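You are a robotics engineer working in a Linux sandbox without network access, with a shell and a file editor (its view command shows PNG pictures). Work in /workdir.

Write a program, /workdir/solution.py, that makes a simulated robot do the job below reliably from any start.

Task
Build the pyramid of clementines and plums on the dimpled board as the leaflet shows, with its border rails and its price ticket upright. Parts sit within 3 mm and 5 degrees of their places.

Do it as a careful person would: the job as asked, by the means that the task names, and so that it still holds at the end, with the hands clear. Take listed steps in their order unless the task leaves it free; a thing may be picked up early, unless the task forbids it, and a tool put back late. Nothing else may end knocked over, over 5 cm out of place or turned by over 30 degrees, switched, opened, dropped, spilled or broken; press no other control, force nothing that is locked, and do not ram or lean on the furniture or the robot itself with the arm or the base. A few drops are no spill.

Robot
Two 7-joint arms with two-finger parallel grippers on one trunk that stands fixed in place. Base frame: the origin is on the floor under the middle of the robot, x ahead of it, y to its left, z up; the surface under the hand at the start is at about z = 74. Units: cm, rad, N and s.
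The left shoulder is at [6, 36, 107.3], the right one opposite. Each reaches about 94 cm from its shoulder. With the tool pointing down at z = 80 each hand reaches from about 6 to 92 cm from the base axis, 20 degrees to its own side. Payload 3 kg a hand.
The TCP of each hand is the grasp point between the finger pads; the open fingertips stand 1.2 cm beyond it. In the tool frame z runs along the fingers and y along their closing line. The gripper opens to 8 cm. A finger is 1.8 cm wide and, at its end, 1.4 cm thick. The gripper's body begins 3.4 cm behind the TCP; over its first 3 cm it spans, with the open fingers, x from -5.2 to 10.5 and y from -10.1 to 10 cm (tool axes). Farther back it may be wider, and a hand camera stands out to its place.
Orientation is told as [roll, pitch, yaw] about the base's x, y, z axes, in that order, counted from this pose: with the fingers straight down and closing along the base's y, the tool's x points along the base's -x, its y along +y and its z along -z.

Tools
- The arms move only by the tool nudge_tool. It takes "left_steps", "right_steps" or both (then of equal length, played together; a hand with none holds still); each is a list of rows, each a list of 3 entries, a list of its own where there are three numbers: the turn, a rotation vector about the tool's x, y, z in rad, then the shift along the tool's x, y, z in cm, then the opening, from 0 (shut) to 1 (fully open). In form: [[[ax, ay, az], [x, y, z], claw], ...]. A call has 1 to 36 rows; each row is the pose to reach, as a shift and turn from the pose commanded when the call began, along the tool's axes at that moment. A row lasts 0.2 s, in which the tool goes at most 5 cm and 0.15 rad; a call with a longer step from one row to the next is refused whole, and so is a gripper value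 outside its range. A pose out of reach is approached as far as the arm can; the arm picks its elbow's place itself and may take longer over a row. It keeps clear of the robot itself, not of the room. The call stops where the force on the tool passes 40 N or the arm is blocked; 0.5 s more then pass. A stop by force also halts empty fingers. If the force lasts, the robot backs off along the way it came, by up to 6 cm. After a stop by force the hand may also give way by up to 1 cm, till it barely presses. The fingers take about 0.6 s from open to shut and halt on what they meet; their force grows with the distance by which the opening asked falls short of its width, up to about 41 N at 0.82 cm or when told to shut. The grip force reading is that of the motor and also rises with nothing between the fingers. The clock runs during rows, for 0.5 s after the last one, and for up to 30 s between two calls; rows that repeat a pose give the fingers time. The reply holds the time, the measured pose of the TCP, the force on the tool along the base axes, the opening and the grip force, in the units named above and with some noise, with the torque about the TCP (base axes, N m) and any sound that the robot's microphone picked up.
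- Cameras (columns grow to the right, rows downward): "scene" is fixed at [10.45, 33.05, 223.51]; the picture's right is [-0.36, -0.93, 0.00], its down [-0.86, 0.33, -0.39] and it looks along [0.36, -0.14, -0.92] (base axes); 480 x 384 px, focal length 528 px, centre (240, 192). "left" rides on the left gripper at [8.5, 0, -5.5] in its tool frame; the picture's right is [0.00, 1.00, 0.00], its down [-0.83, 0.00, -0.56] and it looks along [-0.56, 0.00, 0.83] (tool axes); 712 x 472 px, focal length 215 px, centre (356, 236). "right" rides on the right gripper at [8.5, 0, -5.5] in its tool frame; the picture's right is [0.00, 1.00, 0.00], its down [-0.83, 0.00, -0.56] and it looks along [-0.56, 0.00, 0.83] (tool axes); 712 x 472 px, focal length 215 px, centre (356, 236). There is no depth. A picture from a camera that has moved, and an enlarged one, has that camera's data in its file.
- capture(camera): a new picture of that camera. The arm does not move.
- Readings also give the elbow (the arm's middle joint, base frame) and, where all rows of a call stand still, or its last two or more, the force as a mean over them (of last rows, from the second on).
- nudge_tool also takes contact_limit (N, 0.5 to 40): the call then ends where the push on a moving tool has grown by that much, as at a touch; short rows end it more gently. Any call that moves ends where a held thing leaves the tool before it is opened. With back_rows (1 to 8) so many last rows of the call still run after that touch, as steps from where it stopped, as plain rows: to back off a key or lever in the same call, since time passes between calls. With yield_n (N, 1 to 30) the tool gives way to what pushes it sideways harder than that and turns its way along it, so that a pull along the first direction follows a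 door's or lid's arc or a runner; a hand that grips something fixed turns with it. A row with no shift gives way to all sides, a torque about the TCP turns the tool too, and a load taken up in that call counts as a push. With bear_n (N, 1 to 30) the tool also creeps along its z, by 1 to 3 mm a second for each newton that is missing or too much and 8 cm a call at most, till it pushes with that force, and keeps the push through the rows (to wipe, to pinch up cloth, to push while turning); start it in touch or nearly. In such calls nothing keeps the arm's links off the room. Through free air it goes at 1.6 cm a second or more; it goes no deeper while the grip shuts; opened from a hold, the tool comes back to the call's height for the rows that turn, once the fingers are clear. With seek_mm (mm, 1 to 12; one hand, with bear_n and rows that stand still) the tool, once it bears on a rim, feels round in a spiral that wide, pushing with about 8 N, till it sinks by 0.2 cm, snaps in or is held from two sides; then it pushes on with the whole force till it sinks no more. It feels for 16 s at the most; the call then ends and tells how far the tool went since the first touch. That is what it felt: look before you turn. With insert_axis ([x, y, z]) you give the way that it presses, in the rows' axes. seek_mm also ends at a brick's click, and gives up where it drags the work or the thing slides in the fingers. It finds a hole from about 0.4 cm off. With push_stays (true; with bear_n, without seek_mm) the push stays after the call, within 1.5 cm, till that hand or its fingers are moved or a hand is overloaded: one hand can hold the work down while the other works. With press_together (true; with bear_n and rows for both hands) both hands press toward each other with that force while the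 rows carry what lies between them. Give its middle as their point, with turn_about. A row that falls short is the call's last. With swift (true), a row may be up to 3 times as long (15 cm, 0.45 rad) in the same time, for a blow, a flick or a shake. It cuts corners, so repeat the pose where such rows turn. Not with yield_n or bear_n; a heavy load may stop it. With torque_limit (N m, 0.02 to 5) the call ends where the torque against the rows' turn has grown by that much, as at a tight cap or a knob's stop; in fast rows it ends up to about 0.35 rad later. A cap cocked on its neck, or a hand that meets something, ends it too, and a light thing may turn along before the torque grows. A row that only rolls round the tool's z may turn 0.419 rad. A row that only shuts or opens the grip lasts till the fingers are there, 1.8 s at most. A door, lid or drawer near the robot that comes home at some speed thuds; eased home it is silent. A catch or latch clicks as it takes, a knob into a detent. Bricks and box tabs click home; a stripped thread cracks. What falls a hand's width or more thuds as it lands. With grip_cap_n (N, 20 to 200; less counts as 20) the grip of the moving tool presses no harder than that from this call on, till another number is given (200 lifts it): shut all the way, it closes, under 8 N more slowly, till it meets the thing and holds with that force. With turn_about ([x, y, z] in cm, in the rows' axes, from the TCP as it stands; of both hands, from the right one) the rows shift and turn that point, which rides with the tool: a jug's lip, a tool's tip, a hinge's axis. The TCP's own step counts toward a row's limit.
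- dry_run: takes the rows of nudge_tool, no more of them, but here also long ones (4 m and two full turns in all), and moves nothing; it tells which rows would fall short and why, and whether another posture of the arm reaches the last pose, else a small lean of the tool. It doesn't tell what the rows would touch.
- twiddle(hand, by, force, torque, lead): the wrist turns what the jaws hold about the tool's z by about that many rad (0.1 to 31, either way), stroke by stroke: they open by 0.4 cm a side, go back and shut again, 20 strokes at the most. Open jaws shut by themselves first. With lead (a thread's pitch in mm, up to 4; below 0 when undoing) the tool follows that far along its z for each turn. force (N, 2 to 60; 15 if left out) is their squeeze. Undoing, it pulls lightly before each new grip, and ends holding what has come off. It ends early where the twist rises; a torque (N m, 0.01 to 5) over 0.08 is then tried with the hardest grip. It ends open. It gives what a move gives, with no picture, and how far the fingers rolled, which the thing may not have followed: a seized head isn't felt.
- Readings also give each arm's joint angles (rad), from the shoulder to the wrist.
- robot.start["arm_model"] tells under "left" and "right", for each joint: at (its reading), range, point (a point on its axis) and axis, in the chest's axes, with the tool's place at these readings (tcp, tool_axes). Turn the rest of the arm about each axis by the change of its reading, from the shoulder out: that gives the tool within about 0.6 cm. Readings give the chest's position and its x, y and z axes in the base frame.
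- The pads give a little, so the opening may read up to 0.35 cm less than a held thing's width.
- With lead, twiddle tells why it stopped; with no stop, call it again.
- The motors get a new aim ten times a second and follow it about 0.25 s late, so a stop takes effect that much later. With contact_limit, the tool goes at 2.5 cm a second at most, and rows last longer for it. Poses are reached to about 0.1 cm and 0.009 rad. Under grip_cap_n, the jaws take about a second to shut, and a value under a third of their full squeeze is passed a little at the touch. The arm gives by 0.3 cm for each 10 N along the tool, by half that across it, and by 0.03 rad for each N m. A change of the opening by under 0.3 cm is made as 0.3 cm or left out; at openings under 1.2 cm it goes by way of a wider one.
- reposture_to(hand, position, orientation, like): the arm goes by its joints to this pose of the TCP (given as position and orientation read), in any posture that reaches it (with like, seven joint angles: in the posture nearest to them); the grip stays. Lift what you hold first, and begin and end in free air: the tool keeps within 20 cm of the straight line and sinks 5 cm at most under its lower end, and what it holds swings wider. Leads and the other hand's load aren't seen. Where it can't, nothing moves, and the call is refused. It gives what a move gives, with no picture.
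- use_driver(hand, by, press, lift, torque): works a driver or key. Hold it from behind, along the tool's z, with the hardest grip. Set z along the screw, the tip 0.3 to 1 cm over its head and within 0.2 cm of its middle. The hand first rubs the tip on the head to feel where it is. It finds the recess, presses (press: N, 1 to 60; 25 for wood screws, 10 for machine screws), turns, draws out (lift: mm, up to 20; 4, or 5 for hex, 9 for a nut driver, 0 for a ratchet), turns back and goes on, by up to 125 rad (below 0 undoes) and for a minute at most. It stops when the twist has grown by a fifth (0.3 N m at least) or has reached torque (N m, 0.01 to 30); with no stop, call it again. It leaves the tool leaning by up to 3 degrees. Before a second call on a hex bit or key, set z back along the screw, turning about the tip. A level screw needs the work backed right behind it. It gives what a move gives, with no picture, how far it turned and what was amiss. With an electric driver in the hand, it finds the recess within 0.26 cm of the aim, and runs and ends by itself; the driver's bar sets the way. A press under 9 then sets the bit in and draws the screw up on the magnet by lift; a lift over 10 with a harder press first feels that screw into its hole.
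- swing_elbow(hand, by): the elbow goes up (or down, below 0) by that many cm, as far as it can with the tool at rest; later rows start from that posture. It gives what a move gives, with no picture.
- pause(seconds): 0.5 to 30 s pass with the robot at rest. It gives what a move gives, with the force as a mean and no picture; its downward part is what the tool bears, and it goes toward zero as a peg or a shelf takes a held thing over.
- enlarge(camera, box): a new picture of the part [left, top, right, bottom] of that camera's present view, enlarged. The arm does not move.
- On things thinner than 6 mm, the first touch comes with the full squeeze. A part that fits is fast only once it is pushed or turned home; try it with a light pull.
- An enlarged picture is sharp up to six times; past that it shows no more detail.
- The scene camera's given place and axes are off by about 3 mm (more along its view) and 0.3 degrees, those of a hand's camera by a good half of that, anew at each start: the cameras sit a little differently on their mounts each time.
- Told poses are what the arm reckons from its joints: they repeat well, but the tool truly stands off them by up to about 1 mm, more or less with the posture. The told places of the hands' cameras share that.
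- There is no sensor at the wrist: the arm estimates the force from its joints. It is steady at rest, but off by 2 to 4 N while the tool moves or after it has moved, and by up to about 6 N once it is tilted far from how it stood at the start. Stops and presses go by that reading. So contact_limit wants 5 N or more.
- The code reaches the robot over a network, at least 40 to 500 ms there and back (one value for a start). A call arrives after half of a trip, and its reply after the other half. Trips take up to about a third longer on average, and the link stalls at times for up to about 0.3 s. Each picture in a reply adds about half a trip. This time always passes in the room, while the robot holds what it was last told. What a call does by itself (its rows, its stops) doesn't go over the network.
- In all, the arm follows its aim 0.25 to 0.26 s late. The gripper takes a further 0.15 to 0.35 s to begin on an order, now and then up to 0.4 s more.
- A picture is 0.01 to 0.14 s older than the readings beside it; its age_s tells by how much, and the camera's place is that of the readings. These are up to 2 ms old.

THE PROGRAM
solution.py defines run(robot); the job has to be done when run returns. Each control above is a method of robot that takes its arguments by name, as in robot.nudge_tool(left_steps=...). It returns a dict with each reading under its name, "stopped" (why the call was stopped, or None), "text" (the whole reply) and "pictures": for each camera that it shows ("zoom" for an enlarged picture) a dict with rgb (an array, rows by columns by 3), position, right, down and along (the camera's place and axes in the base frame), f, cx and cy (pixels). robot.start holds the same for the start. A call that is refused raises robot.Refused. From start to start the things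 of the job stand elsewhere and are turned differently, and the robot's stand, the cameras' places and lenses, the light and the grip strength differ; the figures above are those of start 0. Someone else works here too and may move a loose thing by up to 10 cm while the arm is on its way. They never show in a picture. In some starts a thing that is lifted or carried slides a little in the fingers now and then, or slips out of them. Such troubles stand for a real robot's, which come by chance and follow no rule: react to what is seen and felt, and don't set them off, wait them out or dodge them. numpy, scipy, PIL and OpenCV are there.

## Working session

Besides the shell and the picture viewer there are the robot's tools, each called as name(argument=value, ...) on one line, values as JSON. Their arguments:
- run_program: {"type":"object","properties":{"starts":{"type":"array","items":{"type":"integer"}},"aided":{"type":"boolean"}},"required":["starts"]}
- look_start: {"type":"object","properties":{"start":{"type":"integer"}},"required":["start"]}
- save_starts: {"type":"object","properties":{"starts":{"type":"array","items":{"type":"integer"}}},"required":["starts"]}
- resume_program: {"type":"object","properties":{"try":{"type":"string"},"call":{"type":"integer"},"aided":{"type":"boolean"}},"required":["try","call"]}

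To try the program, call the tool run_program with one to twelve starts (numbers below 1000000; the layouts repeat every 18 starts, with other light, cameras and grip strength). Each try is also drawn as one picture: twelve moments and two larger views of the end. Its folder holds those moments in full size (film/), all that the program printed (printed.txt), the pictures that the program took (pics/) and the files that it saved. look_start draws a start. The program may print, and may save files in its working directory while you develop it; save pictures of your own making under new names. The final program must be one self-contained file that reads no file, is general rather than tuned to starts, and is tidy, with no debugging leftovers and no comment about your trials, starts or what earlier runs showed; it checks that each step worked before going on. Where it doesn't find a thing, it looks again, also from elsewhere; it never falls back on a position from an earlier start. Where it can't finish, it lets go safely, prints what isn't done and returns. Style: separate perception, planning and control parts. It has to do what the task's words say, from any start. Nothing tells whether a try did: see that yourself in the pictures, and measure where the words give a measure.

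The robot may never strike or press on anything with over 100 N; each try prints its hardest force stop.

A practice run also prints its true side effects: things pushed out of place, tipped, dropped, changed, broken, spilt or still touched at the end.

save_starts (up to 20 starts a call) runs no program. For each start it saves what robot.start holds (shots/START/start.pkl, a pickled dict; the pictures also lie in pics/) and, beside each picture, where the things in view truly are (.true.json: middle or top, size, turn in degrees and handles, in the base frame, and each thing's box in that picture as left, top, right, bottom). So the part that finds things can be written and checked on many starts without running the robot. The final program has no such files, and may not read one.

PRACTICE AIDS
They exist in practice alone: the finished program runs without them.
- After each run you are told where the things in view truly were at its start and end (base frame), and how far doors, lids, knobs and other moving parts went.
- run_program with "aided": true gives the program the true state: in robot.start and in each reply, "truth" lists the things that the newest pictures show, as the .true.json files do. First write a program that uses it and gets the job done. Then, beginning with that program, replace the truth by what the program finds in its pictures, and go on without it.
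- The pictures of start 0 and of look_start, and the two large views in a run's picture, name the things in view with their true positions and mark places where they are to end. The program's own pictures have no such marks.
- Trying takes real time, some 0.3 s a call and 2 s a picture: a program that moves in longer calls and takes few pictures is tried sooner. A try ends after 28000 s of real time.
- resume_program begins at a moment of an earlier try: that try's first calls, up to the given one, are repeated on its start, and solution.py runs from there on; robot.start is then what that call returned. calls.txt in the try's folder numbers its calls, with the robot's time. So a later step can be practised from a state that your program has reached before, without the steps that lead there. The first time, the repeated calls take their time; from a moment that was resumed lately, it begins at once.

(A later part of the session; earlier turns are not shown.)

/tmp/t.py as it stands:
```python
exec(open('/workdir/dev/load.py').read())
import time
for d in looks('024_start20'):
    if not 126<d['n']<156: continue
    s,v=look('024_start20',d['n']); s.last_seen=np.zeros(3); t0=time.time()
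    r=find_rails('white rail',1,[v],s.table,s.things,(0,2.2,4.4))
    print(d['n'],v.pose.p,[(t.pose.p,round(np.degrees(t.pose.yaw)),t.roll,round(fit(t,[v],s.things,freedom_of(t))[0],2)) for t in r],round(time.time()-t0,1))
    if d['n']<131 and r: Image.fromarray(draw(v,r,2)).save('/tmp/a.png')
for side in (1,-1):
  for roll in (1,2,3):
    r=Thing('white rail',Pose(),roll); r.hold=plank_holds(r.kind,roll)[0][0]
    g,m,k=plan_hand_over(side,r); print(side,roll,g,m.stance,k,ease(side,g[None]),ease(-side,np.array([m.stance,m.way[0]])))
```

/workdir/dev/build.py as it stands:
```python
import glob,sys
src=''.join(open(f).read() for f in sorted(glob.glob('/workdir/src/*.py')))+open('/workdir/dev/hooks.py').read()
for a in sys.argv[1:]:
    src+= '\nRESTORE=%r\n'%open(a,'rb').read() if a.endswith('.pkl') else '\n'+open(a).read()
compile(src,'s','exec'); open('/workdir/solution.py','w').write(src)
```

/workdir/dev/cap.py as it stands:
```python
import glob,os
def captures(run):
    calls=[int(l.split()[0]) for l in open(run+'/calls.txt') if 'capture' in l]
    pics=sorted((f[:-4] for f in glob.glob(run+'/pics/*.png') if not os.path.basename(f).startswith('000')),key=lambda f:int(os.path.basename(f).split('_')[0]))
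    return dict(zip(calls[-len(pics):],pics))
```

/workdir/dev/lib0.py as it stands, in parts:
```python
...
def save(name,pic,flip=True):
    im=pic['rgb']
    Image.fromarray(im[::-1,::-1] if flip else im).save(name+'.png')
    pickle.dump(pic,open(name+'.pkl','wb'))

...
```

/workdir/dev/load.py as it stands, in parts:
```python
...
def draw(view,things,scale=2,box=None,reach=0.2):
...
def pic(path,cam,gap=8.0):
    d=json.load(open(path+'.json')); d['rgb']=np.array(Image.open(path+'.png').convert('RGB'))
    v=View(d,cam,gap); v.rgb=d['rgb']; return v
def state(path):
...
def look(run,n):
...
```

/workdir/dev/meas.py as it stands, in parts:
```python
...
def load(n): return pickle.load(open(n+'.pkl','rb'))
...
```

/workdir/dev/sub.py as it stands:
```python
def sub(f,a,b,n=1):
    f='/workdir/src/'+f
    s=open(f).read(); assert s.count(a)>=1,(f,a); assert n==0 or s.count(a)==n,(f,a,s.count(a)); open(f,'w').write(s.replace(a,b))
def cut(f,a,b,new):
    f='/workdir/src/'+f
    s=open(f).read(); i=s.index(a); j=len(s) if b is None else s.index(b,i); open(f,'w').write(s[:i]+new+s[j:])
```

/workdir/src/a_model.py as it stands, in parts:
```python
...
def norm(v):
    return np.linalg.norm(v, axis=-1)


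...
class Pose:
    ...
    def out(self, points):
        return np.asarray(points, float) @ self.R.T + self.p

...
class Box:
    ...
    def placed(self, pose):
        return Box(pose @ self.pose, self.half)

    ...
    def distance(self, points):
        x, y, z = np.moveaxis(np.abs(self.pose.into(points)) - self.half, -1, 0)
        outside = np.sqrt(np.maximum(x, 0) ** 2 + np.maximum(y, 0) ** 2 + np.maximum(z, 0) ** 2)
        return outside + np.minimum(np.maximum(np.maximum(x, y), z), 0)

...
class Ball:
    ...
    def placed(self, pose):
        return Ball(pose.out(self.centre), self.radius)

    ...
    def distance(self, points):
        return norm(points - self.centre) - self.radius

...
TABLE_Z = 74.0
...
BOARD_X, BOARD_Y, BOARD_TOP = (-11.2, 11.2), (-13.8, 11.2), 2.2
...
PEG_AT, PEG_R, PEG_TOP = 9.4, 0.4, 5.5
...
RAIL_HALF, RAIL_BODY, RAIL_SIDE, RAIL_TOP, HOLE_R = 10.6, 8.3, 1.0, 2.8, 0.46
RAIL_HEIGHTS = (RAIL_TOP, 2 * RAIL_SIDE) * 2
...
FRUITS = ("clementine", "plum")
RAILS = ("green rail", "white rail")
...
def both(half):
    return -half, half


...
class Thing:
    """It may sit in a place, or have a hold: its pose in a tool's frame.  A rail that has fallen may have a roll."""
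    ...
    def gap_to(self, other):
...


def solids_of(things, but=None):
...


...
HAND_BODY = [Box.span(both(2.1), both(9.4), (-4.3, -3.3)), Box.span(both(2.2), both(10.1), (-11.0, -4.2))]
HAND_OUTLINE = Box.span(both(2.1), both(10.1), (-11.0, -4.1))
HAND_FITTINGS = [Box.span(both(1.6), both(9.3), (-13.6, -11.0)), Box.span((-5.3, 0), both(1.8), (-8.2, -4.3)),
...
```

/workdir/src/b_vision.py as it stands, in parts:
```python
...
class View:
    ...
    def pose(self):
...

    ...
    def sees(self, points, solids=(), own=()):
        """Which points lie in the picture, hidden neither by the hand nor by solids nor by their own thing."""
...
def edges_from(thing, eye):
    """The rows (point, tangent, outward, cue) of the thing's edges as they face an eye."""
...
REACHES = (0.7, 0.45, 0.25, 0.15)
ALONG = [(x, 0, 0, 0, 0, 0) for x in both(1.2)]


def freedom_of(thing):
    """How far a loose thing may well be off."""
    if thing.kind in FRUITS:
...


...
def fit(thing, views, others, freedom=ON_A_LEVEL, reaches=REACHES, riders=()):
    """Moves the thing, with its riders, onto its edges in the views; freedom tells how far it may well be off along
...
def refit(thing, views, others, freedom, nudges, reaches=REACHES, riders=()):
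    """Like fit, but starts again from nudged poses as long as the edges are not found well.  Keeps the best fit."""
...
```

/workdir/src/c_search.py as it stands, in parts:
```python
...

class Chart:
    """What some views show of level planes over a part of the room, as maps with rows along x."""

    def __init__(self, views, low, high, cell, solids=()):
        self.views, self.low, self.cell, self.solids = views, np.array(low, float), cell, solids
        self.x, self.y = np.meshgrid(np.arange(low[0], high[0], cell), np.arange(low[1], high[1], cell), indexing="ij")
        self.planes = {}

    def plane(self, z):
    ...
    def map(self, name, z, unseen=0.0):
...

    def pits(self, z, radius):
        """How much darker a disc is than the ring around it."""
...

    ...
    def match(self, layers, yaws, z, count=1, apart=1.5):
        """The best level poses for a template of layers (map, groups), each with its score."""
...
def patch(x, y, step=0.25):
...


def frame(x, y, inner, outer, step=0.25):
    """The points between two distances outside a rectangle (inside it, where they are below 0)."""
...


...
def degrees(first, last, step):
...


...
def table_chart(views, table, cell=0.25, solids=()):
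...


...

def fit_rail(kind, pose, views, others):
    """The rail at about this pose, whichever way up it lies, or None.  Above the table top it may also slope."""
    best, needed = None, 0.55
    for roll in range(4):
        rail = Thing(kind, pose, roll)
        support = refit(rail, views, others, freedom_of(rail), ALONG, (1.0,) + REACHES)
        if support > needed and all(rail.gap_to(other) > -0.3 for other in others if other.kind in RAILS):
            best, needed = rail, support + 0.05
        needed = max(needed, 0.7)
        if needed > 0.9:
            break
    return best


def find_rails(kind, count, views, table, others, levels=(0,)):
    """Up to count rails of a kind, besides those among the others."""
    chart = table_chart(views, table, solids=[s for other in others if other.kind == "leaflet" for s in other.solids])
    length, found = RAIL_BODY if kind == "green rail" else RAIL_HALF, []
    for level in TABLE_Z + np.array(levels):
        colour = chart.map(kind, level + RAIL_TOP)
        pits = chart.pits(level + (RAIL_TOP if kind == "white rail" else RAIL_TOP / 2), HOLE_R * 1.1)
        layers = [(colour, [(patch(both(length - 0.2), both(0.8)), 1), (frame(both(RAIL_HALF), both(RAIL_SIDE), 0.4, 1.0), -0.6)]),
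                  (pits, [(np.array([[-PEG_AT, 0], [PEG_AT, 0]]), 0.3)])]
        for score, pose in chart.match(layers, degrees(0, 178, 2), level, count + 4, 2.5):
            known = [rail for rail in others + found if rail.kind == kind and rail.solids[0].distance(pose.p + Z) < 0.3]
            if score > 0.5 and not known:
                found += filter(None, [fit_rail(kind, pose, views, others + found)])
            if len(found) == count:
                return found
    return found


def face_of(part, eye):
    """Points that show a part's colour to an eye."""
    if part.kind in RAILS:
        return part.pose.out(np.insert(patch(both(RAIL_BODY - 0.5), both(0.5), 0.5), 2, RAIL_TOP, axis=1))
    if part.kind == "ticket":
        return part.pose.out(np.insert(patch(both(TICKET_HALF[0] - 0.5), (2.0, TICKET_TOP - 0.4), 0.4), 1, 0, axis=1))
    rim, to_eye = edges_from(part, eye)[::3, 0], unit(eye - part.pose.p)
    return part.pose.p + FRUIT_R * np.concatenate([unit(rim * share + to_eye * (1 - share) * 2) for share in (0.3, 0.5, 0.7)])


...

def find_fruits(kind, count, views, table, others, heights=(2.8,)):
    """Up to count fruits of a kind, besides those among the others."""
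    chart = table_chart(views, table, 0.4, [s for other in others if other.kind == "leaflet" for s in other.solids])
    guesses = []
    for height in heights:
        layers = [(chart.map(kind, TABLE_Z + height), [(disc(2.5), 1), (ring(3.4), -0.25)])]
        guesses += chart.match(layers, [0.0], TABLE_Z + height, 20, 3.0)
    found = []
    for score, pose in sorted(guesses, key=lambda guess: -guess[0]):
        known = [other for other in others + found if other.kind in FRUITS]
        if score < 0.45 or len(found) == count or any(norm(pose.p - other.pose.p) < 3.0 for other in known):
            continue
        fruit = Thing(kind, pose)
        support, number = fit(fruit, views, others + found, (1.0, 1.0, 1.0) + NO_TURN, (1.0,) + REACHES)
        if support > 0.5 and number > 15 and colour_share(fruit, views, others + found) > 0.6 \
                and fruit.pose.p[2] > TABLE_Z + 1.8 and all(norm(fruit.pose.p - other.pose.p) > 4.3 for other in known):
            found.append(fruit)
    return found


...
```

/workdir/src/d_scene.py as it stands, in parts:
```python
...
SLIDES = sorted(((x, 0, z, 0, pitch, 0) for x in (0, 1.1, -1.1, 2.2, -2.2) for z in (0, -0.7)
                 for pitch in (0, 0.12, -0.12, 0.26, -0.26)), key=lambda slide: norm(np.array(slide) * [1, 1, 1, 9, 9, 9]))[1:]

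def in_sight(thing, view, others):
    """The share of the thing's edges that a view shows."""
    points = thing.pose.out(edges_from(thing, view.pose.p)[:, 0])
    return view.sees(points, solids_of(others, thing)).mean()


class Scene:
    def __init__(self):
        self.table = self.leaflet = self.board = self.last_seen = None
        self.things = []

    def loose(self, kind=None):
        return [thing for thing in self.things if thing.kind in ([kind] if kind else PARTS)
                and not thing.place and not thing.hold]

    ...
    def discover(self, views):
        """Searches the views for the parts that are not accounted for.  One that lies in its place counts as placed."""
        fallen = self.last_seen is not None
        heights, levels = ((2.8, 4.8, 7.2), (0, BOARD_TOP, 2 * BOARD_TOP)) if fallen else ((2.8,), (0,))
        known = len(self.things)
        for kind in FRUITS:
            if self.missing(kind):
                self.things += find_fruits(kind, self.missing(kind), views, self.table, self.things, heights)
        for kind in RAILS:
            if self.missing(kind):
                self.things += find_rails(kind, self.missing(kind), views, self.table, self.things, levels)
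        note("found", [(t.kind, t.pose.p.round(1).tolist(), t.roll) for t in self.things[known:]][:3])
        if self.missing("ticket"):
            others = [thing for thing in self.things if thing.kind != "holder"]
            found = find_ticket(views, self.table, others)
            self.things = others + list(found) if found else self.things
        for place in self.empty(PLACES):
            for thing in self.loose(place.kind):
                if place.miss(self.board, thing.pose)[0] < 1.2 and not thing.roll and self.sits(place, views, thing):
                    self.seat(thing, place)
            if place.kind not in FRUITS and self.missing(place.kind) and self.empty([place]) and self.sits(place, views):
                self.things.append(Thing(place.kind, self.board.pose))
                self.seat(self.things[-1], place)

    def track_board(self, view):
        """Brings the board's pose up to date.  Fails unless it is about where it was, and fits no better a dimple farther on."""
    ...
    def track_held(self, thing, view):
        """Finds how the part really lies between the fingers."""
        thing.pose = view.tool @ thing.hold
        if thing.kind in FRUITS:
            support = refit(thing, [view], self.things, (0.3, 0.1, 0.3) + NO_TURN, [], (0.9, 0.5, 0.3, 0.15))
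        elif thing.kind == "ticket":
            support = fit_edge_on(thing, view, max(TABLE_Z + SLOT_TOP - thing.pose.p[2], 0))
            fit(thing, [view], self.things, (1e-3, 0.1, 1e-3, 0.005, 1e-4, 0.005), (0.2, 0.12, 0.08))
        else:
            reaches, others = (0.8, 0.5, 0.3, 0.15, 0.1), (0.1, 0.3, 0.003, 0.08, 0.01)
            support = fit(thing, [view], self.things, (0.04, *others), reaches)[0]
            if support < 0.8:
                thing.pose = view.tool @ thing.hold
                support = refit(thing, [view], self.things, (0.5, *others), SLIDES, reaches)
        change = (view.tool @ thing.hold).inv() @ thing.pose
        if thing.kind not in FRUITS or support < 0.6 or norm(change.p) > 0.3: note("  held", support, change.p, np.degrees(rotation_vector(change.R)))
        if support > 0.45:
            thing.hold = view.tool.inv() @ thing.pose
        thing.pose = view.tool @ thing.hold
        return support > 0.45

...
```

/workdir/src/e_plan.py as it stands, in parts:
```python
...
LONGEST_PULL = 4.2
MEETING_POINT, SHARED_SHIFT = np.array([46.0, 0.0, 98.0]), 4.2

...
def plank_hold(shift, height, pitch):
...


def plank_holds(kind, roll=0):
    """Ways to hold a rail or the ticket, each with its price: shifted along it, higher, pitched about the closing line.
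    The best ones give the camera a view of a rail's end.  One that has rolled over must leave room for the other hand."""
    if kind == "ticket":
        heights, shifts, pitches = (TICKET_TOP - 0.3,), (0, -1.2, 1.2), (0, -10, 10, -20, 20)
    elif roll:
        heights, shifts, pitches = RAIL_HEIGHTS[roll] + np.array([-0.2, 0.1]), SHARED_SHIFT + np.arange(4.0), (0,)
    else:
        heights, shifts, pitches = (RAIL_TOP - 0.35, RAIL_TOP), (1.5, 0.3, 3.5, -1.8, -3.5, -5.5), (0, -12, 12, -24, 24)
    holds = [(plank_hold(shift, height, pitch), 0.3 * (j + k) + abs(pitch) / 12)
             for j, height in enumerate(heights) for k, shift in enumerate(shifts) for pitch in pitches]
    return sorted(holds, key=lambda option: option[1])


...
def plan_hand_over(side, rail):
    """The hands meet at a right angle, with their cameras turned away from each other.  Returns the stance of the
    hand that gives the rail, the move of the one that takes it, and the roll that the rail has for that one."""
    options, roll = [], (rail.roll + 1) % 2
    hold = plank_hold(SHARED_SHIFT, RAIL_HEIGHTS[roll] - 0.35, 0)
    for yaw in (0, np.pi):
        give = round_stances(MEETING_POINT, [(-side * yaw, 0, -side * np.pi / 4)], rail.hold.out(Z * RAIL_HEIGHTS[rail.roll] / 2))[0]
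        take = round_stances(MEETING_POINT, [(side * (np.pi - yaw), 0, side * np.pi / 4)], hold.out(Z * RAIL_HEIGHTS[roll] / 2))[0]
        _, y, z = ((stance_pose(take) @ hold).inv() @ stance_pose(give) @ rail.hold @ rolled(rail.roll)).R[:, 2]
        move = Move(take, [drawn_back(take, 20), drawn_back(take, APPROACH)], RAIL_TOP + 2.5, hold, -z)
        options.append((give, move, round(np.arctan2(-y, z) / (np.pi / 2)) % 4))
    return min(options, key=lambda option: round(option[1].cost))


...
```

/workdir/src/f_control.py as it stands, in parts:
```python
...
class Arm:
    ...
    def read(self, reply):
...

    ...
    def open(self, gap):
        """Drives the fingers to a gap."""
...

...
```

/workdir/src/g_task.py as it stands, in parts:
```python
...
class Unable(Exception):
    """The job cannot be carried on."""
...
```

```bash
cd /workdir && cat > /tmp/e.py <<'E'
exec(open('/workdir/dev/sub.py').read())
cut('d_scene.py','def in_sight(','class Scene','')
sub('c_search.py','def fit_rail(','''def in_sight(thing, view, others):
    """The share of the thing's edges that a view shows."""
    points = thing.pose.out(edges_from(thing, view.pose.p)[:, 0])
    return view.sees(points, solids_of(others, thing)).mean()


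def has_room(rail, others):
    """Whether a rail could lie there: its core runs through no other rail, nor through the board or the leaflet."""
    core = rail.pose.out(np.linspace(-RAIL_BODY, RAIL_BODY, 9)[:, None] * X + Z * RAIL_HEIGHTS[rail.roll] / 2)
    solids = solids_of(other for other in others if other.kind in RAILS + ("board", "leaflet"))
    return all(solid.distance(core).min() > 0.3 for solid in solids)


def fit_rail(''')
sub('c_search.py','''        if support > needed and all(rail.gap_to(other) > -0.3 for other in others if other.kind in RAILS):
''','''        if support > needed and has_room(rail, others) and max(in_sight(rail, view, others) for view in views) > 0.45:
''')
sub('c_search.py','''            known = [rail for rail in others + found if rail.kind == kind and rail.solids[0].distance(pose.p + Z) < 0.3]
            if score > 0.5 and not known:
''','''            if score > 0.55 and has_room(Thing(kind, pose), others + found):
                if DEBUG: print('    cand', round(score,2), pose.p)
''')
E
python3 /tmp/e.py; sed -i '2i DEBUG=True' /tmp/t.py; sed -i '/^for side/,$d' /tmp/t.py; python3 /tmp/t.py
```

```text
    cand 0.85 [ 44.71 -14.57  74.  ]
    cand 0.81 [ 36.21 -36.32  74.  ]
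    cand 0.81 [ 44.21 -44.57  74.  ]
    cand 0.77 [ 45.46 -17.07  74.  ]
129 [ 33.09 -15.99 100.69] [(array([ 45.3 , -15.65,  74.  ]), 98, 1, 0.99)] 2.3
    cand 0.9 [ 44.96 -14.57  74.  ]
131 [ 37.76 -14.29 100.67] [(array([ 45.29, -15.66,  74.  ]), 98, 1, 1.0)] 1.3
    cand 0.97 [ 44.71 -15.32  74.  ]
    cand 0.82 [ 36.46 -38.57  74.  ]
    cand 1.04 [ 49.46 -22.82  76.2 ]
    cand 0.96 [ 43.96 -17.82  76.2 ]
133 [ 38.02 -37.39 100.71] [(array([ 43.89, -20.68,  78.37]), 97, 1, 0.75)] 3.4
    cand 0.93 [ 45.21 -13.57  74.  ]
136 [ 40.89   7.88 100.91] [(array([ 45.26, -15.51,  74.  ]), 98, 1, 1.0)] 1.3
    cand 0.91 [78.71 56.18 74.  ]
    cand 0.89 [ 78.21 -33.82  74.  ]
    cand 0.88 [ 78.21 -39.32  74.  ]
    cand 0.87 [78.71 61.18 74.  ]
    cand 0.86 [ 78.21 -36.32  74.  ]
    cand 0.9 [ 73.71 -38.82  76.2 ]
    cand 0.9 [ 73.71 -30.82  76.2 ]
    cand 0.88 [ 73.71 -36.32  76.2 ]
    cand 0.88 [ 73.71 -33.82  76.2 ]
    cand 0.86 [74.21 53.18 76.2 ]
    cand 0.89 [69.71 16.18 78.4 ]
    cand 0.88 [ 69.21 -32.57  78.4 ]
    cand 0.87 [ 69.21 -27.82  78.4 ]
    cand 0.82 [69.71 49.93 78.4 ]
    cand 0.81 [69.71 13.68 78.4 ]
138 [ 29.45  10.87 101.17] [] 7.5
    cand 0.95 [ 45.21 -14.82  74.  ]
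141 [ 54.25 -19.31 100.68] [(array([ 45.28, -15.68,  74.  ]), 98, 1, 1.0)] 1.3
    cand 0.75 [ 45.46 -15.82  74.  ]
143 [ 54.29 -39.24 100.55] [(array([ 45.27, -15.68,  74.  ]), 98, 1, 1.0)] 1.3
    cand 0.78 [36.71 58.43 74.  ]
    cand 0.71 [36.46 39.68 74.  ]
    cand 0.7 [40.71 60.18 74.  ]
    cand 0.7 [44.46 65.93 74.  ]
    cand 0.68 [36.46 42.18 74.  ]
    cand 0.95 [82.21 40.43 76.2 ]
    cand 0.87 [82.21 42.93 76.2 ]
    cand 0.77 [36.46 55.43 76.2 ]
    cand 0.76 [82.21 37.93 76.2 ]
    cand 0.74 [82.21 45.43 76.2 ]
    cand 0.88 [77.71 40.93 78.4 ]
    cand 0.77 [36.71 52.43 78.4 ]
    cand 0.76 [77.71 38.43 78.4 ]
    cand 0.76 [77.71 43.43 78.4 ]
146 [ 37.43  35.99 100.98] [] 7.5
    cand 0.84 [69.21 11.18 74.  ]
    cand 0.78 [44.21 39.93 74.  ]
    cand 0.76 [68.71 23.43 74.  ]
    cand 0.76 [44.21 42.43 74.  ]
    cand 0.71 [68.96 20.93 74.  ]
    cand 0.75 [67.71 24.18 76.2 ]
    cand 0.72 [44.96 40.43 76.2 ]
    cand 0.71 [67.96 12.68 76.2 ]
    cand 0.68 [68.21  9.43 76.2 ]
    cand 0.63 [44.96 44.18 76.2 ]
    cand 0.72 [67.71  9.68 78.4 ]
    cand 0.7 [66.21 17.43 78.4 ]
    cand 0.67 [45.46 41.18 78.4 ]
    cand 0.66 [66.71 24.93 78.4 ]
148 [ 53.89  41.09 101.02] [] 7.6
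    cand 0.82 [36.21 60.68 74.  ]
    cand 0.77 [43.96 68.68 74.  ]
    cand 0.76 [39.96 62.18 74.  ]
    cand 0.75 [36.46 33.93 74.  ]
    cand 0.74 [67.46 22.18 74.  ]
    cand 0.81 [36.46 59.68 76.2 ]
    cand 0.76 [41.21 61.68 76.2 ]
    cand 0.76 [64.71 26.18 76.2 ]
    cand 0.75 [36.46 37.18 76.2 ]
    cand 0.75 [36.46 41.68 76.2 ]
    cand 0.8 [36.71 58.68 78.4 ]
    cand 0.75 [70.46 23.43 78.4 ]
    cand 0.73 [36.71 40.43 78.4 ]
    cand 0.72 [36.71 42.93 78.4 ]
150 [ 37.31  58.93 101.19] [] 7.8
    cand 0.82 [44.21 41.93 74.  ]
    cand 0.76 [68.71 24.43 74.  ]
    cand 0.75 [43.96 45.18 74.  ]
    cand 0.69 [44.21 39.43 74.  ]
    cand 0.68 [43.71 62.18 74.  ]
    cand 0.76 [45.21 43.68 76.2 ]
    cand 0.7 [45.46 46.18 76.2 ]
    cand 0.67 [44.96 41.18 76.2 ]
    cand 0.67 [44.71 59.93 76.2 ]
    cand 0.65 [68.21 27.43 76.2 ]
    cand 0.69 [45.96 59.18 78.4 ]
    cand 0.69 [45.71 46.43 78.4 ]
    cand 0.65 [45.96 50.43 78.4 ]
    cand 0.63 [45.96 52.93 78.4 ]
152 [ 53.77  61.   101.04] [] 7.7
```

```bash
cd /workdir && cat > /tmp/e.py <<'E'
exec(open('/workdir/dev/sub.py').read())
cut('c_search.py','def has_room(','def find_rails(','''def could_lie(rail, others):
    """Whether a rail rests on the table or the board, and runs through neither the board nor the leaflet nor another rail."""
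    foot = rail.pose.out(np.linspace(-RAIL_BODY, RAIL_BODY, 9)[:, None] * X)
    solids = solids_of(other for other in others if other.kind in RAILS + ("board", "leaflet"))
    board = solids_of(other for other in others if other.kind == "board")
    rests = abs(foot[:, 2].min() - TABLE_Z) < 0.6 or any(solid.distance(foot).min() < 1.6 for solid in board)
    return rests and all(solid.distance(foot + Z * RAIL_HEIGHTS[rail.roll] / 2).min() > 0.3 for solid in solids)


def fit_rail(kind, pose, views, others):
    """The rail at about this pose, whichever way up it lies, or None.  Above the table top it may also slope."""
    best, needed = None, 0.55 if pose.p[2] == TABLE_Z else 0.8
    for roll in range(4):
        rail = Thing(kind, pose, roll)
        support = refit(rail, views, others, freedom_of(rail), ALONG, (1.0,) + REACHES)
        if support > needed and could_lie(rail, others) and max(in_sight(rail, view, others) for view in views) > 0.45:
            best, needed = rail, support + 0.05
        needed = max(needed, 0.8)
        if needed > 0.95:
            break
    return best


''')
sub('c_search.py','''            if score > 0.55 and has_room(Thing(kind, pose), others + found):
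                if DEBUG: print('    cand', round(score,2), pose.p)
''','''            if score > 0.55 and all(rail.solids[0].distance(pose.p + Z) > 0.3 for rail in others + found if rail.kind == kind):
''')
sub('d_scene.py','(0, BOARD_TOP, 2 * BOARD_TOP))','(0, 1.3, 2.6, 4.6))')
E
python3 /tmp/e.py; sed -i 's/(0,2.2,4.4)/(0,1.3,2.6,4.6)/' /tmp/t.py; python3 /tmp/t.py; cat > /tmp/t2.py <<'E'
exec(open('/workdir/dev/load.py').read())
import sys; sys.path.insert(0,'/workdir/dev')
from cap import captures
import time
for k in (19,20,22,24,25,26,28,29):
    run='/workdir/runs/024_start%d'%k; s,c=state(sorted(glob.glob(run+'/state_*.pkl'))[0]); C=captures(run)
    V=[pic(C[n],c[C[n].split('_')[-1]]) for n in sorted(C)[:4]]
    old=[t for t in s.things if t.kind in RAILS]; others=[t for t in s.things if t.kind in FRUITS+('board','leaflet')]
    t0=time.time(); out=[]
    for kind in RAILS:
        f=find_rails(kind,2,V,s.table,others); others+=f
        out+=[(t.roll,round(float(min(norm(t.pose.p-o.pose.p) for o in old)),2)) for t in f]
    print(k,out,round(time.time()-t0,1))
E
python3 /tmp/t2.py
```

```text
129 [ 33.09 -15.99 100.69] [(array([ 45.3 , -15.65,  74.  ]), 98, 1, 0.99)] 2.3
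131 [ 37.76 -14.29 100.67] [(array([ 45.29, -15.66,  74.  ]), 98, 1, 1.0)] 1.3
133 [ 38.02 -37.39 100.71] [] 8.6
136 [ 40.89   7.88 100.91] [(array([ 45.26, -15.51,  74.  ]), 98, 1, 1.0)] 1.4
138 [ 29.45  10.87 101.17] [] 10.0
141 [ 54.25 -19.31 100.68] [(array([ 45.28, -15.68,  74.  ]), 98, 1, 1.0)] 1.3
143 [ 54.29 -39.24 100.55] [(array([ 45.27, -15.68,  74.  ]), 98, 1, 1.0)] 1.3
146 [ 37.43  35.99 100.98] [] 10.5
148 [ 53.89  41.09 101.02] [] 10.5
150 [ 37.31  58.93 101.19] [] 10.7
152 [ 53.77  61.   101.04] [] 10.6
19 [(0, 0.0), (0, 0.0), (0, 0.01), (0, 0.0)] 3.7
20 [(0, 0.0), (0, 0.01), (0, 0.0), (0, 0.01)] 4.2
22 [(0, 0.0), (0, 0.0), (0, 0.0), (0, 0.0)] 3.7
24 [(0, 0.03), (0, 0.0), (0, 0.0), (0, 0.0)] 3.0
25 [(0, 0.0), (0, 0.01), (0, 0.0), (0, 0.0)] 3.6
26 [(0, 0.02), (0, 0.0), (0, 0.0), (0, 0.0)] 3.5
28 [(0, 0.0), (0, 0.0), (0, 0.0), (0, 0.01)] 3.0
29 [(0, 0.0), (0, 0.0), (0, 0.01), (0, 0.01)] 3.7
```

```bash
cd /workdir && cat > dev/stop4.py <<'E'
_cp = checkpoint
def checkpoint(job):
    _cp(job)
    if len(job.scene.placed()) >= 4: raise Unable("test over")
E
python3 dev/build.py runs/024_start20/state_127.pkl dev/stop4.py
```

```text
(no output)
```

resume_program(try="024_start20", call=127)

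```text
start 20: the program ran to its end; ended at 453 s after 59 calls; force stops 0; side effects: none; picture: runs/025_start20/film.png
truly, at the start (base frame, cm): dimpled display board middle [53.3, 8.1, 76.7], turned -92.0 degrees; green border rail middle [38.8, -16.0, 75.4], turned -89.0 degrees; green border rail middle [47.6, -37.2, 75.4], turned -172.0 degrees; white border rail middle [43.1, -15.7, 75.4], turned -94.0 degrees; white border rail middle [50.7, -22.1, 75.4], turned -97.0 degrees; clementine middle [39.5, 53.1, 76.4], turned 146.0 degrees; clementine middle [79.5, 48.2, 76.4], turned 79.0 degrees; clementine middle [48.9, 36.4, 77.1], turned 96.0 degrees; clementine middle [40.0, 28.2, 76.4], turned -37.0 degrees; clementine middle [55.3, 50.1, 77.1], turned -70.0 degrees; clementine middle [55.9, 64.2, 76.4], turned 164.0 degrees; clementine middle [55.6, 36.5, 77.1], turned 58.0 degrees; clementine middle [55.7, 29.7, 77.1], turned -73.0 degrees; clementine middle [74.2, 60.8, 76.4], turned -90.0 degrees; clementine middle [62.3, 43.5, 77.1], turned -89.0 degrees; plum middle [65.3, -9.9, 77.1], turned 145.0 degrees
truly, at the end (base frame, cm): dimpled display board middle [49.9, 7.9, 76.7], turned -92.0 degrees; green border rail middle [60.6, 7.5, 77.6], turned -92.0 degrees; green border rail middle [41.8, 8.1, 77.6], turned -92.0 degrees; white border rail middle [51.5, 17.2, 77.6], turned -2.0 degrees; white border rail middle [50.9, -1.5, 77.6], turned 178.0 degrees; clementine middle [39.5, 53.1, 76.4], turned 146.0 degrees; clementine middle [79.5, 48.2, 76.4], turned 79.0 degrees; clementine middle [48.9, 36.4, 77.1], turned 96.0 degrees; clementine middle [40.0, 28.2, 76.4], turned -37.0 degrees; clementine middle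 [55.3, 50.1, 77.1], turned -70.0 degrees; clementine middle [55.9, 64.2, 76.4], turned 164.0 degrees; clementine middle [55.6, 36.5, 77.1], turned 58.0 degrees; clementine middle [55.7, 29.7, 77.1], turned -73.0 degrees; clementine middle [74.2, 60.8, 76.4], turned -90.0 degrees; clementine middle [62.3, 43.5, 77.1], turned -89.0 degrees; plum middle [65.3, -9.9, 77.1], turned 145.0 degrees
Not finished: test over.  Still to be placed: clementine, clementine, clementine, clementine, clemen
SUMMARY 186 calls 453 s
```

```bash
cd /workdir && cut -c1-200 runs/025_start20/log.txt
```

```text
[127 0] == placed 2 setbacks 0 missing 1
[129 310] found []
[129 310]   sits white rail 0.25 0.38 0.1 0.43
[129 310]   sits white rail 0.24 0.0 0.22 1.02
[131 322] found []
[131 322]   sits white rail 0.3 0.12 0.09 0.23
[131 322]   sits white rail 0.14 0.0 0.15 0.48
[133 335] found [('white rail', [45.3, -15.6, 74.0], 1)]
[133 335]  seize white rail [ 51.   -18.61  76.45] yaw 83 lean [ 0. -0.] gap 3.2 hold [3.5  0.   2.45] cost 2.16
[136 344]   loose white rail 1.0 True [ 0.07 -0.05 -0.  ]
[138 350]   gripped 1.93 41.8 [ 0.   -0.    0.04]
[139 352]  put [9.4 0.  2.2] [54.47 -1.69 78.7 ] yaw -1 lean [0. 0.] gap 2.7 hold [3.5  0.   2.45] cost 0.38
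[141 356]   held 0.98 [ 0.   -0.15 -0.02] [ 0.02 -0.09 -0.05]
[144 364]   held 1.0 [0.   0.04 0.04] [-0.01  0.22 -0.07]
[144 364]   seated [-0.07  0.01  0.06] 0.45
[147 367]   sits white rail 1.0 0.87 0.04 0.21
[147 367] == placed 3 setbacks 0 missing 0
[147 367]  seize white rail [ 45.84 -19.79  76.1 ] yaw 98 lean [0. 0.] gap 4.8 hold [-4.2  0.   2.1] cost 1.48
[150 374]   loose white rail 1.0 True [0.05 0.   0.  ]
[152 380]   gripped 2.72 42.8 [-0.05 -0.01 -0.02]
[159 400]   gripped 1.93 41.1 [-0.03  0.07 -0.05]
[161 404]  put [-9.4  0.   2.2] [47.3  17.32 78.68] yaw -1 lean [0. 0.] gap 2.7 hold [-4.2   0.    2.45] cost 0.29
[165 417]   held 0.91 [-0.05  0.09  0.47] [-0.02 -2.75  0.43]
[165 417]  put [-9.4  0.   2.2] [47.36 17.41 78.39] yaw -2 lean [-3.  0.] gap 2.7 hold [-4.15  0.09  1.98] cost 0.01
[167 418]   held 0.84 [-0.02  0.03  0.23] [-0.   -0.91  0.33]
[167 418]  put [-9.4  0.   2.2] [47.43 17.4  78.21] yaw -2 lean [-4.  0.] gap 2.7 hold [-4.12  0.12  1.75] cost 0.00
[169 420]   held 0.85 [-0.01  0.03  0.03] [-0.    0.21 -0.07]
[171 427]    ! left changed by as much as was asked; the commanded pose now lies [] off [0.05 0.03 0.39] F [0.6, -0.1, -1.1] gap 1.93
[172 427]   lowered [0.08 0.03 0.42]
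[173 431]  put [-9.32 -0.    2.2 ] [47.43 17.28 78.17] yaw -2 lean [-3.  0.] gap 2.7 hold [-4.11  0.14  1.72] cost 0.00
[175 432]   held 0.89 [ 0.   -0.06 -0.17] [ 0.01 -1.   -0.24]
[175 432]  put [-9.32 -0.    2.2 ] [47.43 17.33 78.4 ] yaw -2 lean [-4.  0.] gap 2.7 hold [-4.13  0.08  1.89] cost 0.00
[177 434]   held 0.9 [-0.01 -0.03 -0.09] [ 0.    0.35 -0.09]
[179 441]   lowered [0.09 0.01 0.16]
[180 441]   held 0.88 [-0.41 -0.04 -0.14] [ 0.01  0.88 -0.18]
[180 441]   seated [-0.27 -0.07  0.07] 0.13
[183 445]   board 0.84 [-0.01 -0.    0.01] -0.01
[183 445]   sits white rail 0.98 0.99 0.21 0.03
[183 445] == placed 4 setbacks 0 missing 0
Not finished: test over.  Still to be placed: clementine, clementine, clementine, clementine, clementine, clementine, clementine, clementine, clementine, plum, plum, plum, plum, clementine, ticket.
```

View /workdir/runs/025_start20/film.png

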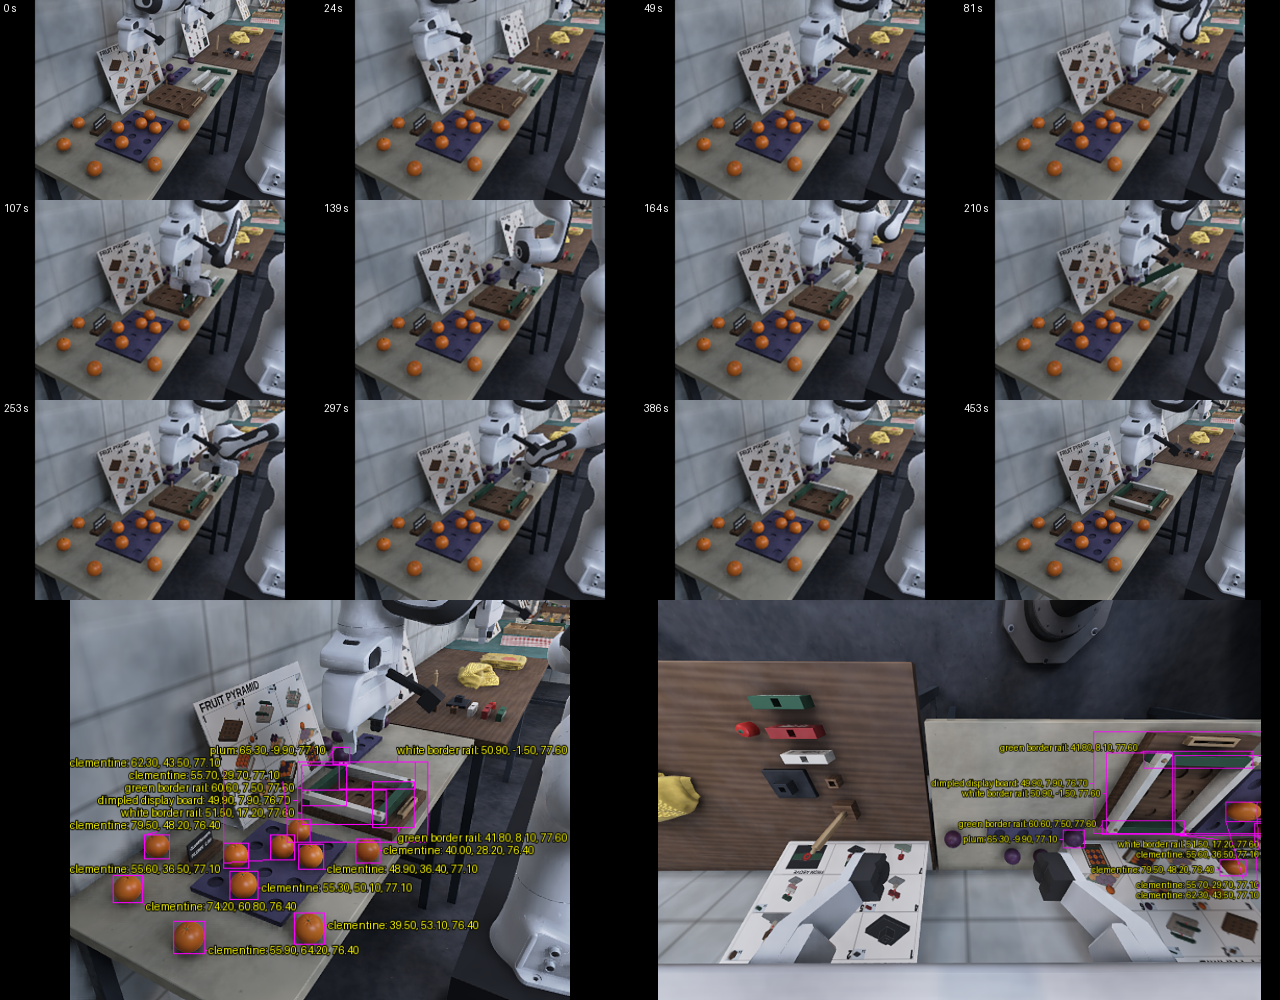

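```bash
cd /workdir && cat > /tmp/t.py <<'E'
exec(open('/workdir/dev/load.py').read())
ims=[]
for n in (141,165,180):
    s,v=look('025_start20',n)
    r=[t for t in s.things if t.hold][0]
    s.track_held(r,v); s.track_board(v); print(r.hold.p)
    ims.append(draw(v,[r,s.board],2)[:,470:954])
Image.fromarray(np.hstack(ims)).save('/tmp/a.png')
E
python3 /tmp/t.py; ls runs/025_start20/pics | head -5
```

```text
  held 0.975611379756149 [ 0.   -0.01  0.01] [-0.   -0.12 -0.18]
[ 3.5  -0.01  2.44]
  held 0.9150787779210948 [-0.04  0.04  0.41] [-0.01 -1.86  0.2 ]
[-4.16  0.04  2.04]
  held 0.8873304107396784 [-0.33 -0.05 -0.11] [ 0.01  0.84 -0.22]
[-3.8   0.    2.11]
160_right.json
160_right.png
163_right.json
163_right.png
165_right.json
```

View /tmp/a.png

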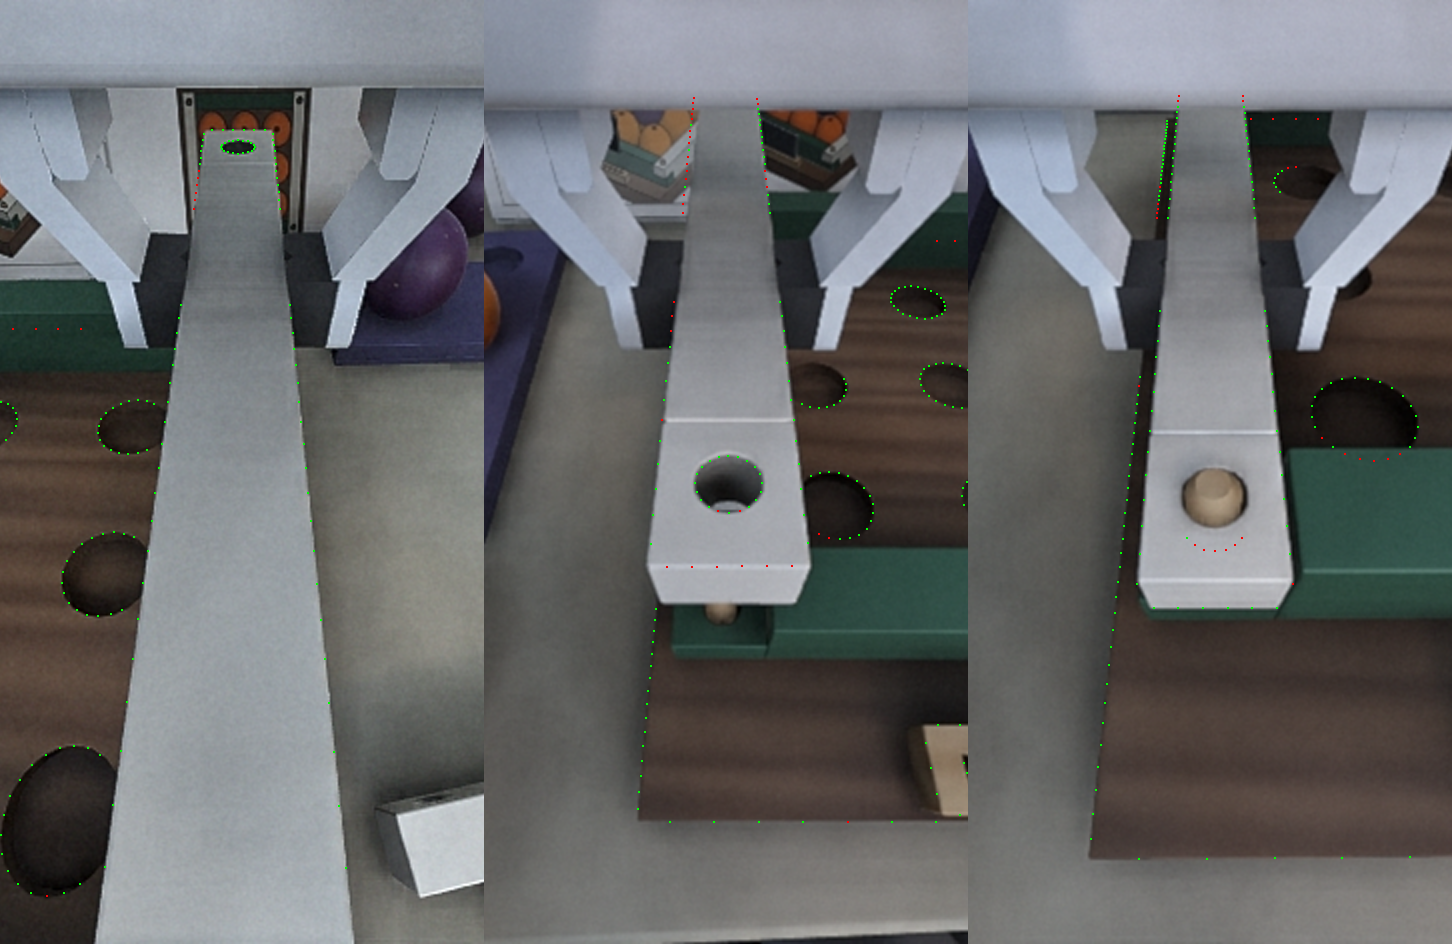

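```bash
cd /workdir && cat > /tmp/e.py <<'E'
exec(open('/workdir/dev/sub.py').read())
sub('a_model.py','(-11.0, -4.1))','(-11.0, -4.0))')
cut('d_scene.py','            reaches, others = (0.8','        change = (view.tool','''            reaches = (0.8, 0.5, 0.3, 0.15, 0.1)
            support = fit(thing, [view], self.things, (0.05, 0.1, 0.08, 0.003, 0.01, 0.01), reaches[2:])[0]
            if support < 0.8:
                thing.pose = view.tool @ thing.hold
                support = refit(thing, [view], self.things, (0.5, 0.1, 0.3, 0.003, 0.08, 0.01), SLIDES, reaches)
''')
sub('e_plan.py','SHARED_SHIFT + np.arange(4.0), (0,)','(6.5, 5.3, 4.1), (0,)')
sub('e_plan.py','plank_hold(SHARED_SHIFT, RAIL','plank_hold(HANDS_APART + rail.hold.p[0], RAIL')
sub('e_plan.py','MEETING_POINT, SHARED_SHIFT = np.array([46.0, 0.0, 98.0]), 4.2','MEETING_POINT, HANDS_APART = np.array([46.0, 0.0, 98.0]), 8.2')
E
python3 /tmp/e.py; cat > /tmp/t.py <<'E'
exec(open('/workdir/dev/load.py').read())
_fr=fit_rail
def fit_rail(kind,pose,views,others):
    out=[]
    for roll in range(4):
        r=Thing(kind,pose,roll); sp=refit(r,views,others,freedom_of(r),ALONG,(1.0,)+REACHES); out.append((round(sp,2),round(in_sight(r,views[0],others),2),r.pose.p[:2].round(1).tolist()))
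    if norm(pose.p[:2]-[45,-15])<4 and pose.p[2]<75: print(pose.p,np.degrees(pose.yaw).round(),out)
    return _fr(kind,pose,views,others)
for run,n in (('025_start20',129),('025_start20',131),('024_start20',129),('024_start20',133)):
    s,v=look(run,n); print(run,n,v.tool.p)
    print([t.pose.p for t in find_rails('white rail',1,[v],s.table,s.things,(0,))])
E
python3 /tmp/t.py
```

```text
025_start20 129 [ 40.11 -15.88  94.02]
[ 44.71 -14.57  74.  ] 94.0 [(0.21, np.float64(1.0), [44.8, -15.0]), (0.4, np.float64(1.0), [44.9, -15.6]), (0.24, np.float64(1.0), [44.8, -15.2]), (0.39, np.float64(1.0), [45.0, -15.8])]
[ 45.21 -17.07  74.  ] 100.0 [(0.29, np.float64(1.0), [45.4, -16.8]), (0.48, np.float64(1.0), [45.6, -18.1]), (0.29, np.float64(1.0), [45.3, -16.0]), (0.4, np.float64(1.0), [45.4, -18.0])]
[]
025_start20 131 [ 44.81 -14.19  93.97]
[ 44.96 -14.57  74.  ] 94.0 [(0.25, np.float64(1.0), [45.0, -14.8]), (0.54, np.float64(1.0), [45.1, -15.7]), (0.26, np.float64(1.0), [45.0, -15.3]), (0.51, np.float64(0.97), [44.8, -13.4])]
[]
024_start20 129 [ 40.13 -15.86  93.99]
[ 44.71 -14.57  74.  ] 94.0 [(0.24, np.float64(1.0), [44.7, -15.0]), (0.39, np.float64(1.0), [44.9, -15.7]), (0.24, np.float64(1.0), [44.8, -15.2]), (0.42, np.float64(0.96), [44.7, -13.3])]
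[ 45.46 -17.07  74.  ] 100.0 [(0.29, np.float64(1.0), [45.7, -18.3]), (0.99, np.float64(1.0), [45.3, -15.6]), (0.39, np.float64(1.0), [45.3, -16.0]), (0.78, np.float64(1.0), [45.6, -18.0])]
[array([ 45.3 , -15.65,  74.  ])]
024_start20 133 [ 45.05 -37.2   94.  ]
[ 44.71 -15.32  74.  ] 94.0 [(0.34, np.float64(1.0), [44.7, -16.3]), (0.45, np.float64(1.0), [44.9, -15.7]), (0.24, np.float64(1.0), [44.7, -15.3]), (0.32, np.float64(1.0), [44.8, -14.0])]
[]
```

```bash
cd /workdir && cat > /tmp/e.py <<'E'
exec(open('/workdir/dev/sub.py').read())
cut('c_search.py','def fit_rail(','def face_of(','''def fit_rail(kind, pose, rolls, views, others):
    """The rail at about this pose, with the one of the rolls that fits best, or None."""
    options = []
    for roll in rolls:
        rail = Thing(kind, pose, roll)
        support = refit(rail, views, others, freedom_of(rail), RAIL_NUDGES, (1.0,) + REACHES)
        margin = support - (0.55 if not roll and pose.p[2] == TABLE_Z else 0.8)
        if margin > 0 and could_lie(rail, others) and max(in_sight(rail, view, others) for view in views) > 0.45:
            options.append((support + 0.2 * margin, rail))
    return max(options, key=lambda option: option[0])[1] if options else None


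def find_rails(kind, count, views, table, others, fallen):
    """Up to count rails of a kind, besides those among the others.  A fallen one may have rolled over or lie on something."""
    chart = table_chart(views, table, solids=[s for other in others if other.kind == "leaflet" for s in other.solids])
    found = []
    for level, rolls in itertools.product((0, 1.3, 2.6, 4.6), ((0, 2), (1, 3))) if fallen else [(0, (0,))]:
        foot, top, side = TABLE_Z + level, RAIL_HEIGHTS[rolls[0]], Thing(kind, None, rolls[0]).width / 2
        length, holes = (RAIL_HALF, top) if kind == "white rail" and not rolls[0] else (RAIL_BODY, top / 2)
        bar = [(patch(both(length - 0.2), both(side - 0.2)), 1), (frame(both(RAIL_HALF), both(side), 0.4, 1.0), -0.6)]
        layers = [(chart.map(kind, foot + top), bar),
                  (chart.pits(foot + holes, HOLE_R * 1.1), [(np.array([[-PEG_AT, 0], [PEG_AT, 0]]), 0.3 * (not rolls[0]))])]
        for score, pose in chart.match(layers, degrees(0, 178, 2), foot, count + 4, 2.5):
            if score > 0.55 and all(rail.solids[0].distance(pose.p + Z) > 0.3 for rail in others + found if rail.kind == kind):
                found += filter(None, [fit_rail(kind, pose, rolls, views, others + found)])
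            if len(found) == count:
                return found
    return found


''')
sub('b_vision.py','ALONG = [(x, 0, 0, 0, 0, 0) for x in both(1.2)]\n','')
sub('c_search.py','class Chart:','RAIL_NUDGES = [(x, 0, 0, 0, 0, yaw) for x, yaw in ((1.2, 0), (-1.2, 0), (0, 0.06), (0, -0.06))]\n\n\nclass Chart:')
sub('d_scene.py','''        heights, levels = ((2.8, 4.8, 7.2), (0, 1.3, 2.6, 4.6)) if fallen else ((2.8,), (0,))
''','')
sub('d_scene.py','self.things, heights)','self.things, fallen)')
sub('d_scene.py','self.things, levels)','self.things, fallen)')
sub('c_search.py','others, heights=(2.8,)):\n    """Up to count fruits of a kind, besides those among the others."""','others, fallen):\n    """Up to count fruits of a kind, besides those among the others.  A fallen one may lie on something."""')
sub('c_search.py','for height in heights:','for height in (2.8, 4.8, 7.2) if fallen else (2.8,):')
E
python3 /tmp/e.py; cat > /tmp/t.py <<'E'
exec(open('/workdir/dev/load.py').read())
import time
for run,n in [('025_start20',129),('025_start20',131)]+[('024_start20',n) for n in (129,131,133,136,138,141,143,146,148)]:
    s,v=look(run,n); t0=time.time()
    print(run,n,[(t.pose.p,t.roll) for t in find_rails('white rail',1,[v],s.table,s.things,True)],round(time.time()-t0))
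E
python3 /tmp/t.py; sed -i 's/s.table,others)/s.table,others,False)/' /tmp/t2.py; python3 /tmp/t2.py
```

```text
025_start20 129 [(array([ 45.27, -15.66,  74.  ]), 1)] 4
025_start20 131 [(array([ 45.31, -15.65,  74.  ]), 1)] 3
024_start20 129 [(array([ 45.3 , -15.65,  74.  ]), 1)] 4
024_start20 131 [(array([ 45.29, -15.66,  74.  ]), 1)] 3
024_start20 133 [(array([ 45.24, -15.63,  74.  ]), 1)] 3
024_start20 136 [(array([ 45.26, -15.51,  74.  ]), 1)] 3
024_start20 138 [(array([ 45.27, -15.45,  74.  ]), 1)] 4
024_start20 141 [(array([ 45.28, -15.68,  74.  ]), 1)] 3
024_start20 143 [(array([ 45.27, -15.68,  74.  ]), 1)] 3
024_start20 146 [] 19
024_start20 148 [] 18
19 [(0, 0.0), (0, 0.0), (0, 0.01), (0, 0.0)] 3.0
20 [(0, 0.0), (0, 0.01), (0, 0.0), (0, 0.01)] 2.9
22 [(0, 0.0), (0, 0.0), (0, 0.0), (0, 0.0)] 2.9
24 [(0, 0.03), (0, 0.0), (0, 0.0), (0, 0.0)] 2.9
25 [(0, 0.0), (0, 0.01), (0, 0.0), (0, 0.0)] 2.9
26 [(0, 0.02), (0, 0.0), (0, 0.0), (0, 0.0)] 2.8
28 [(0, 0.0), (0, 0.0), (0, 0.0), (0, 0.01)] 2.9
29 [(0, 0.0), (0, 0.0), (0, 0.01), (0, 0.01)] 3.0
```

```bash
cd /workdir && python3 dev/build.py
```

```text
(no output)
```

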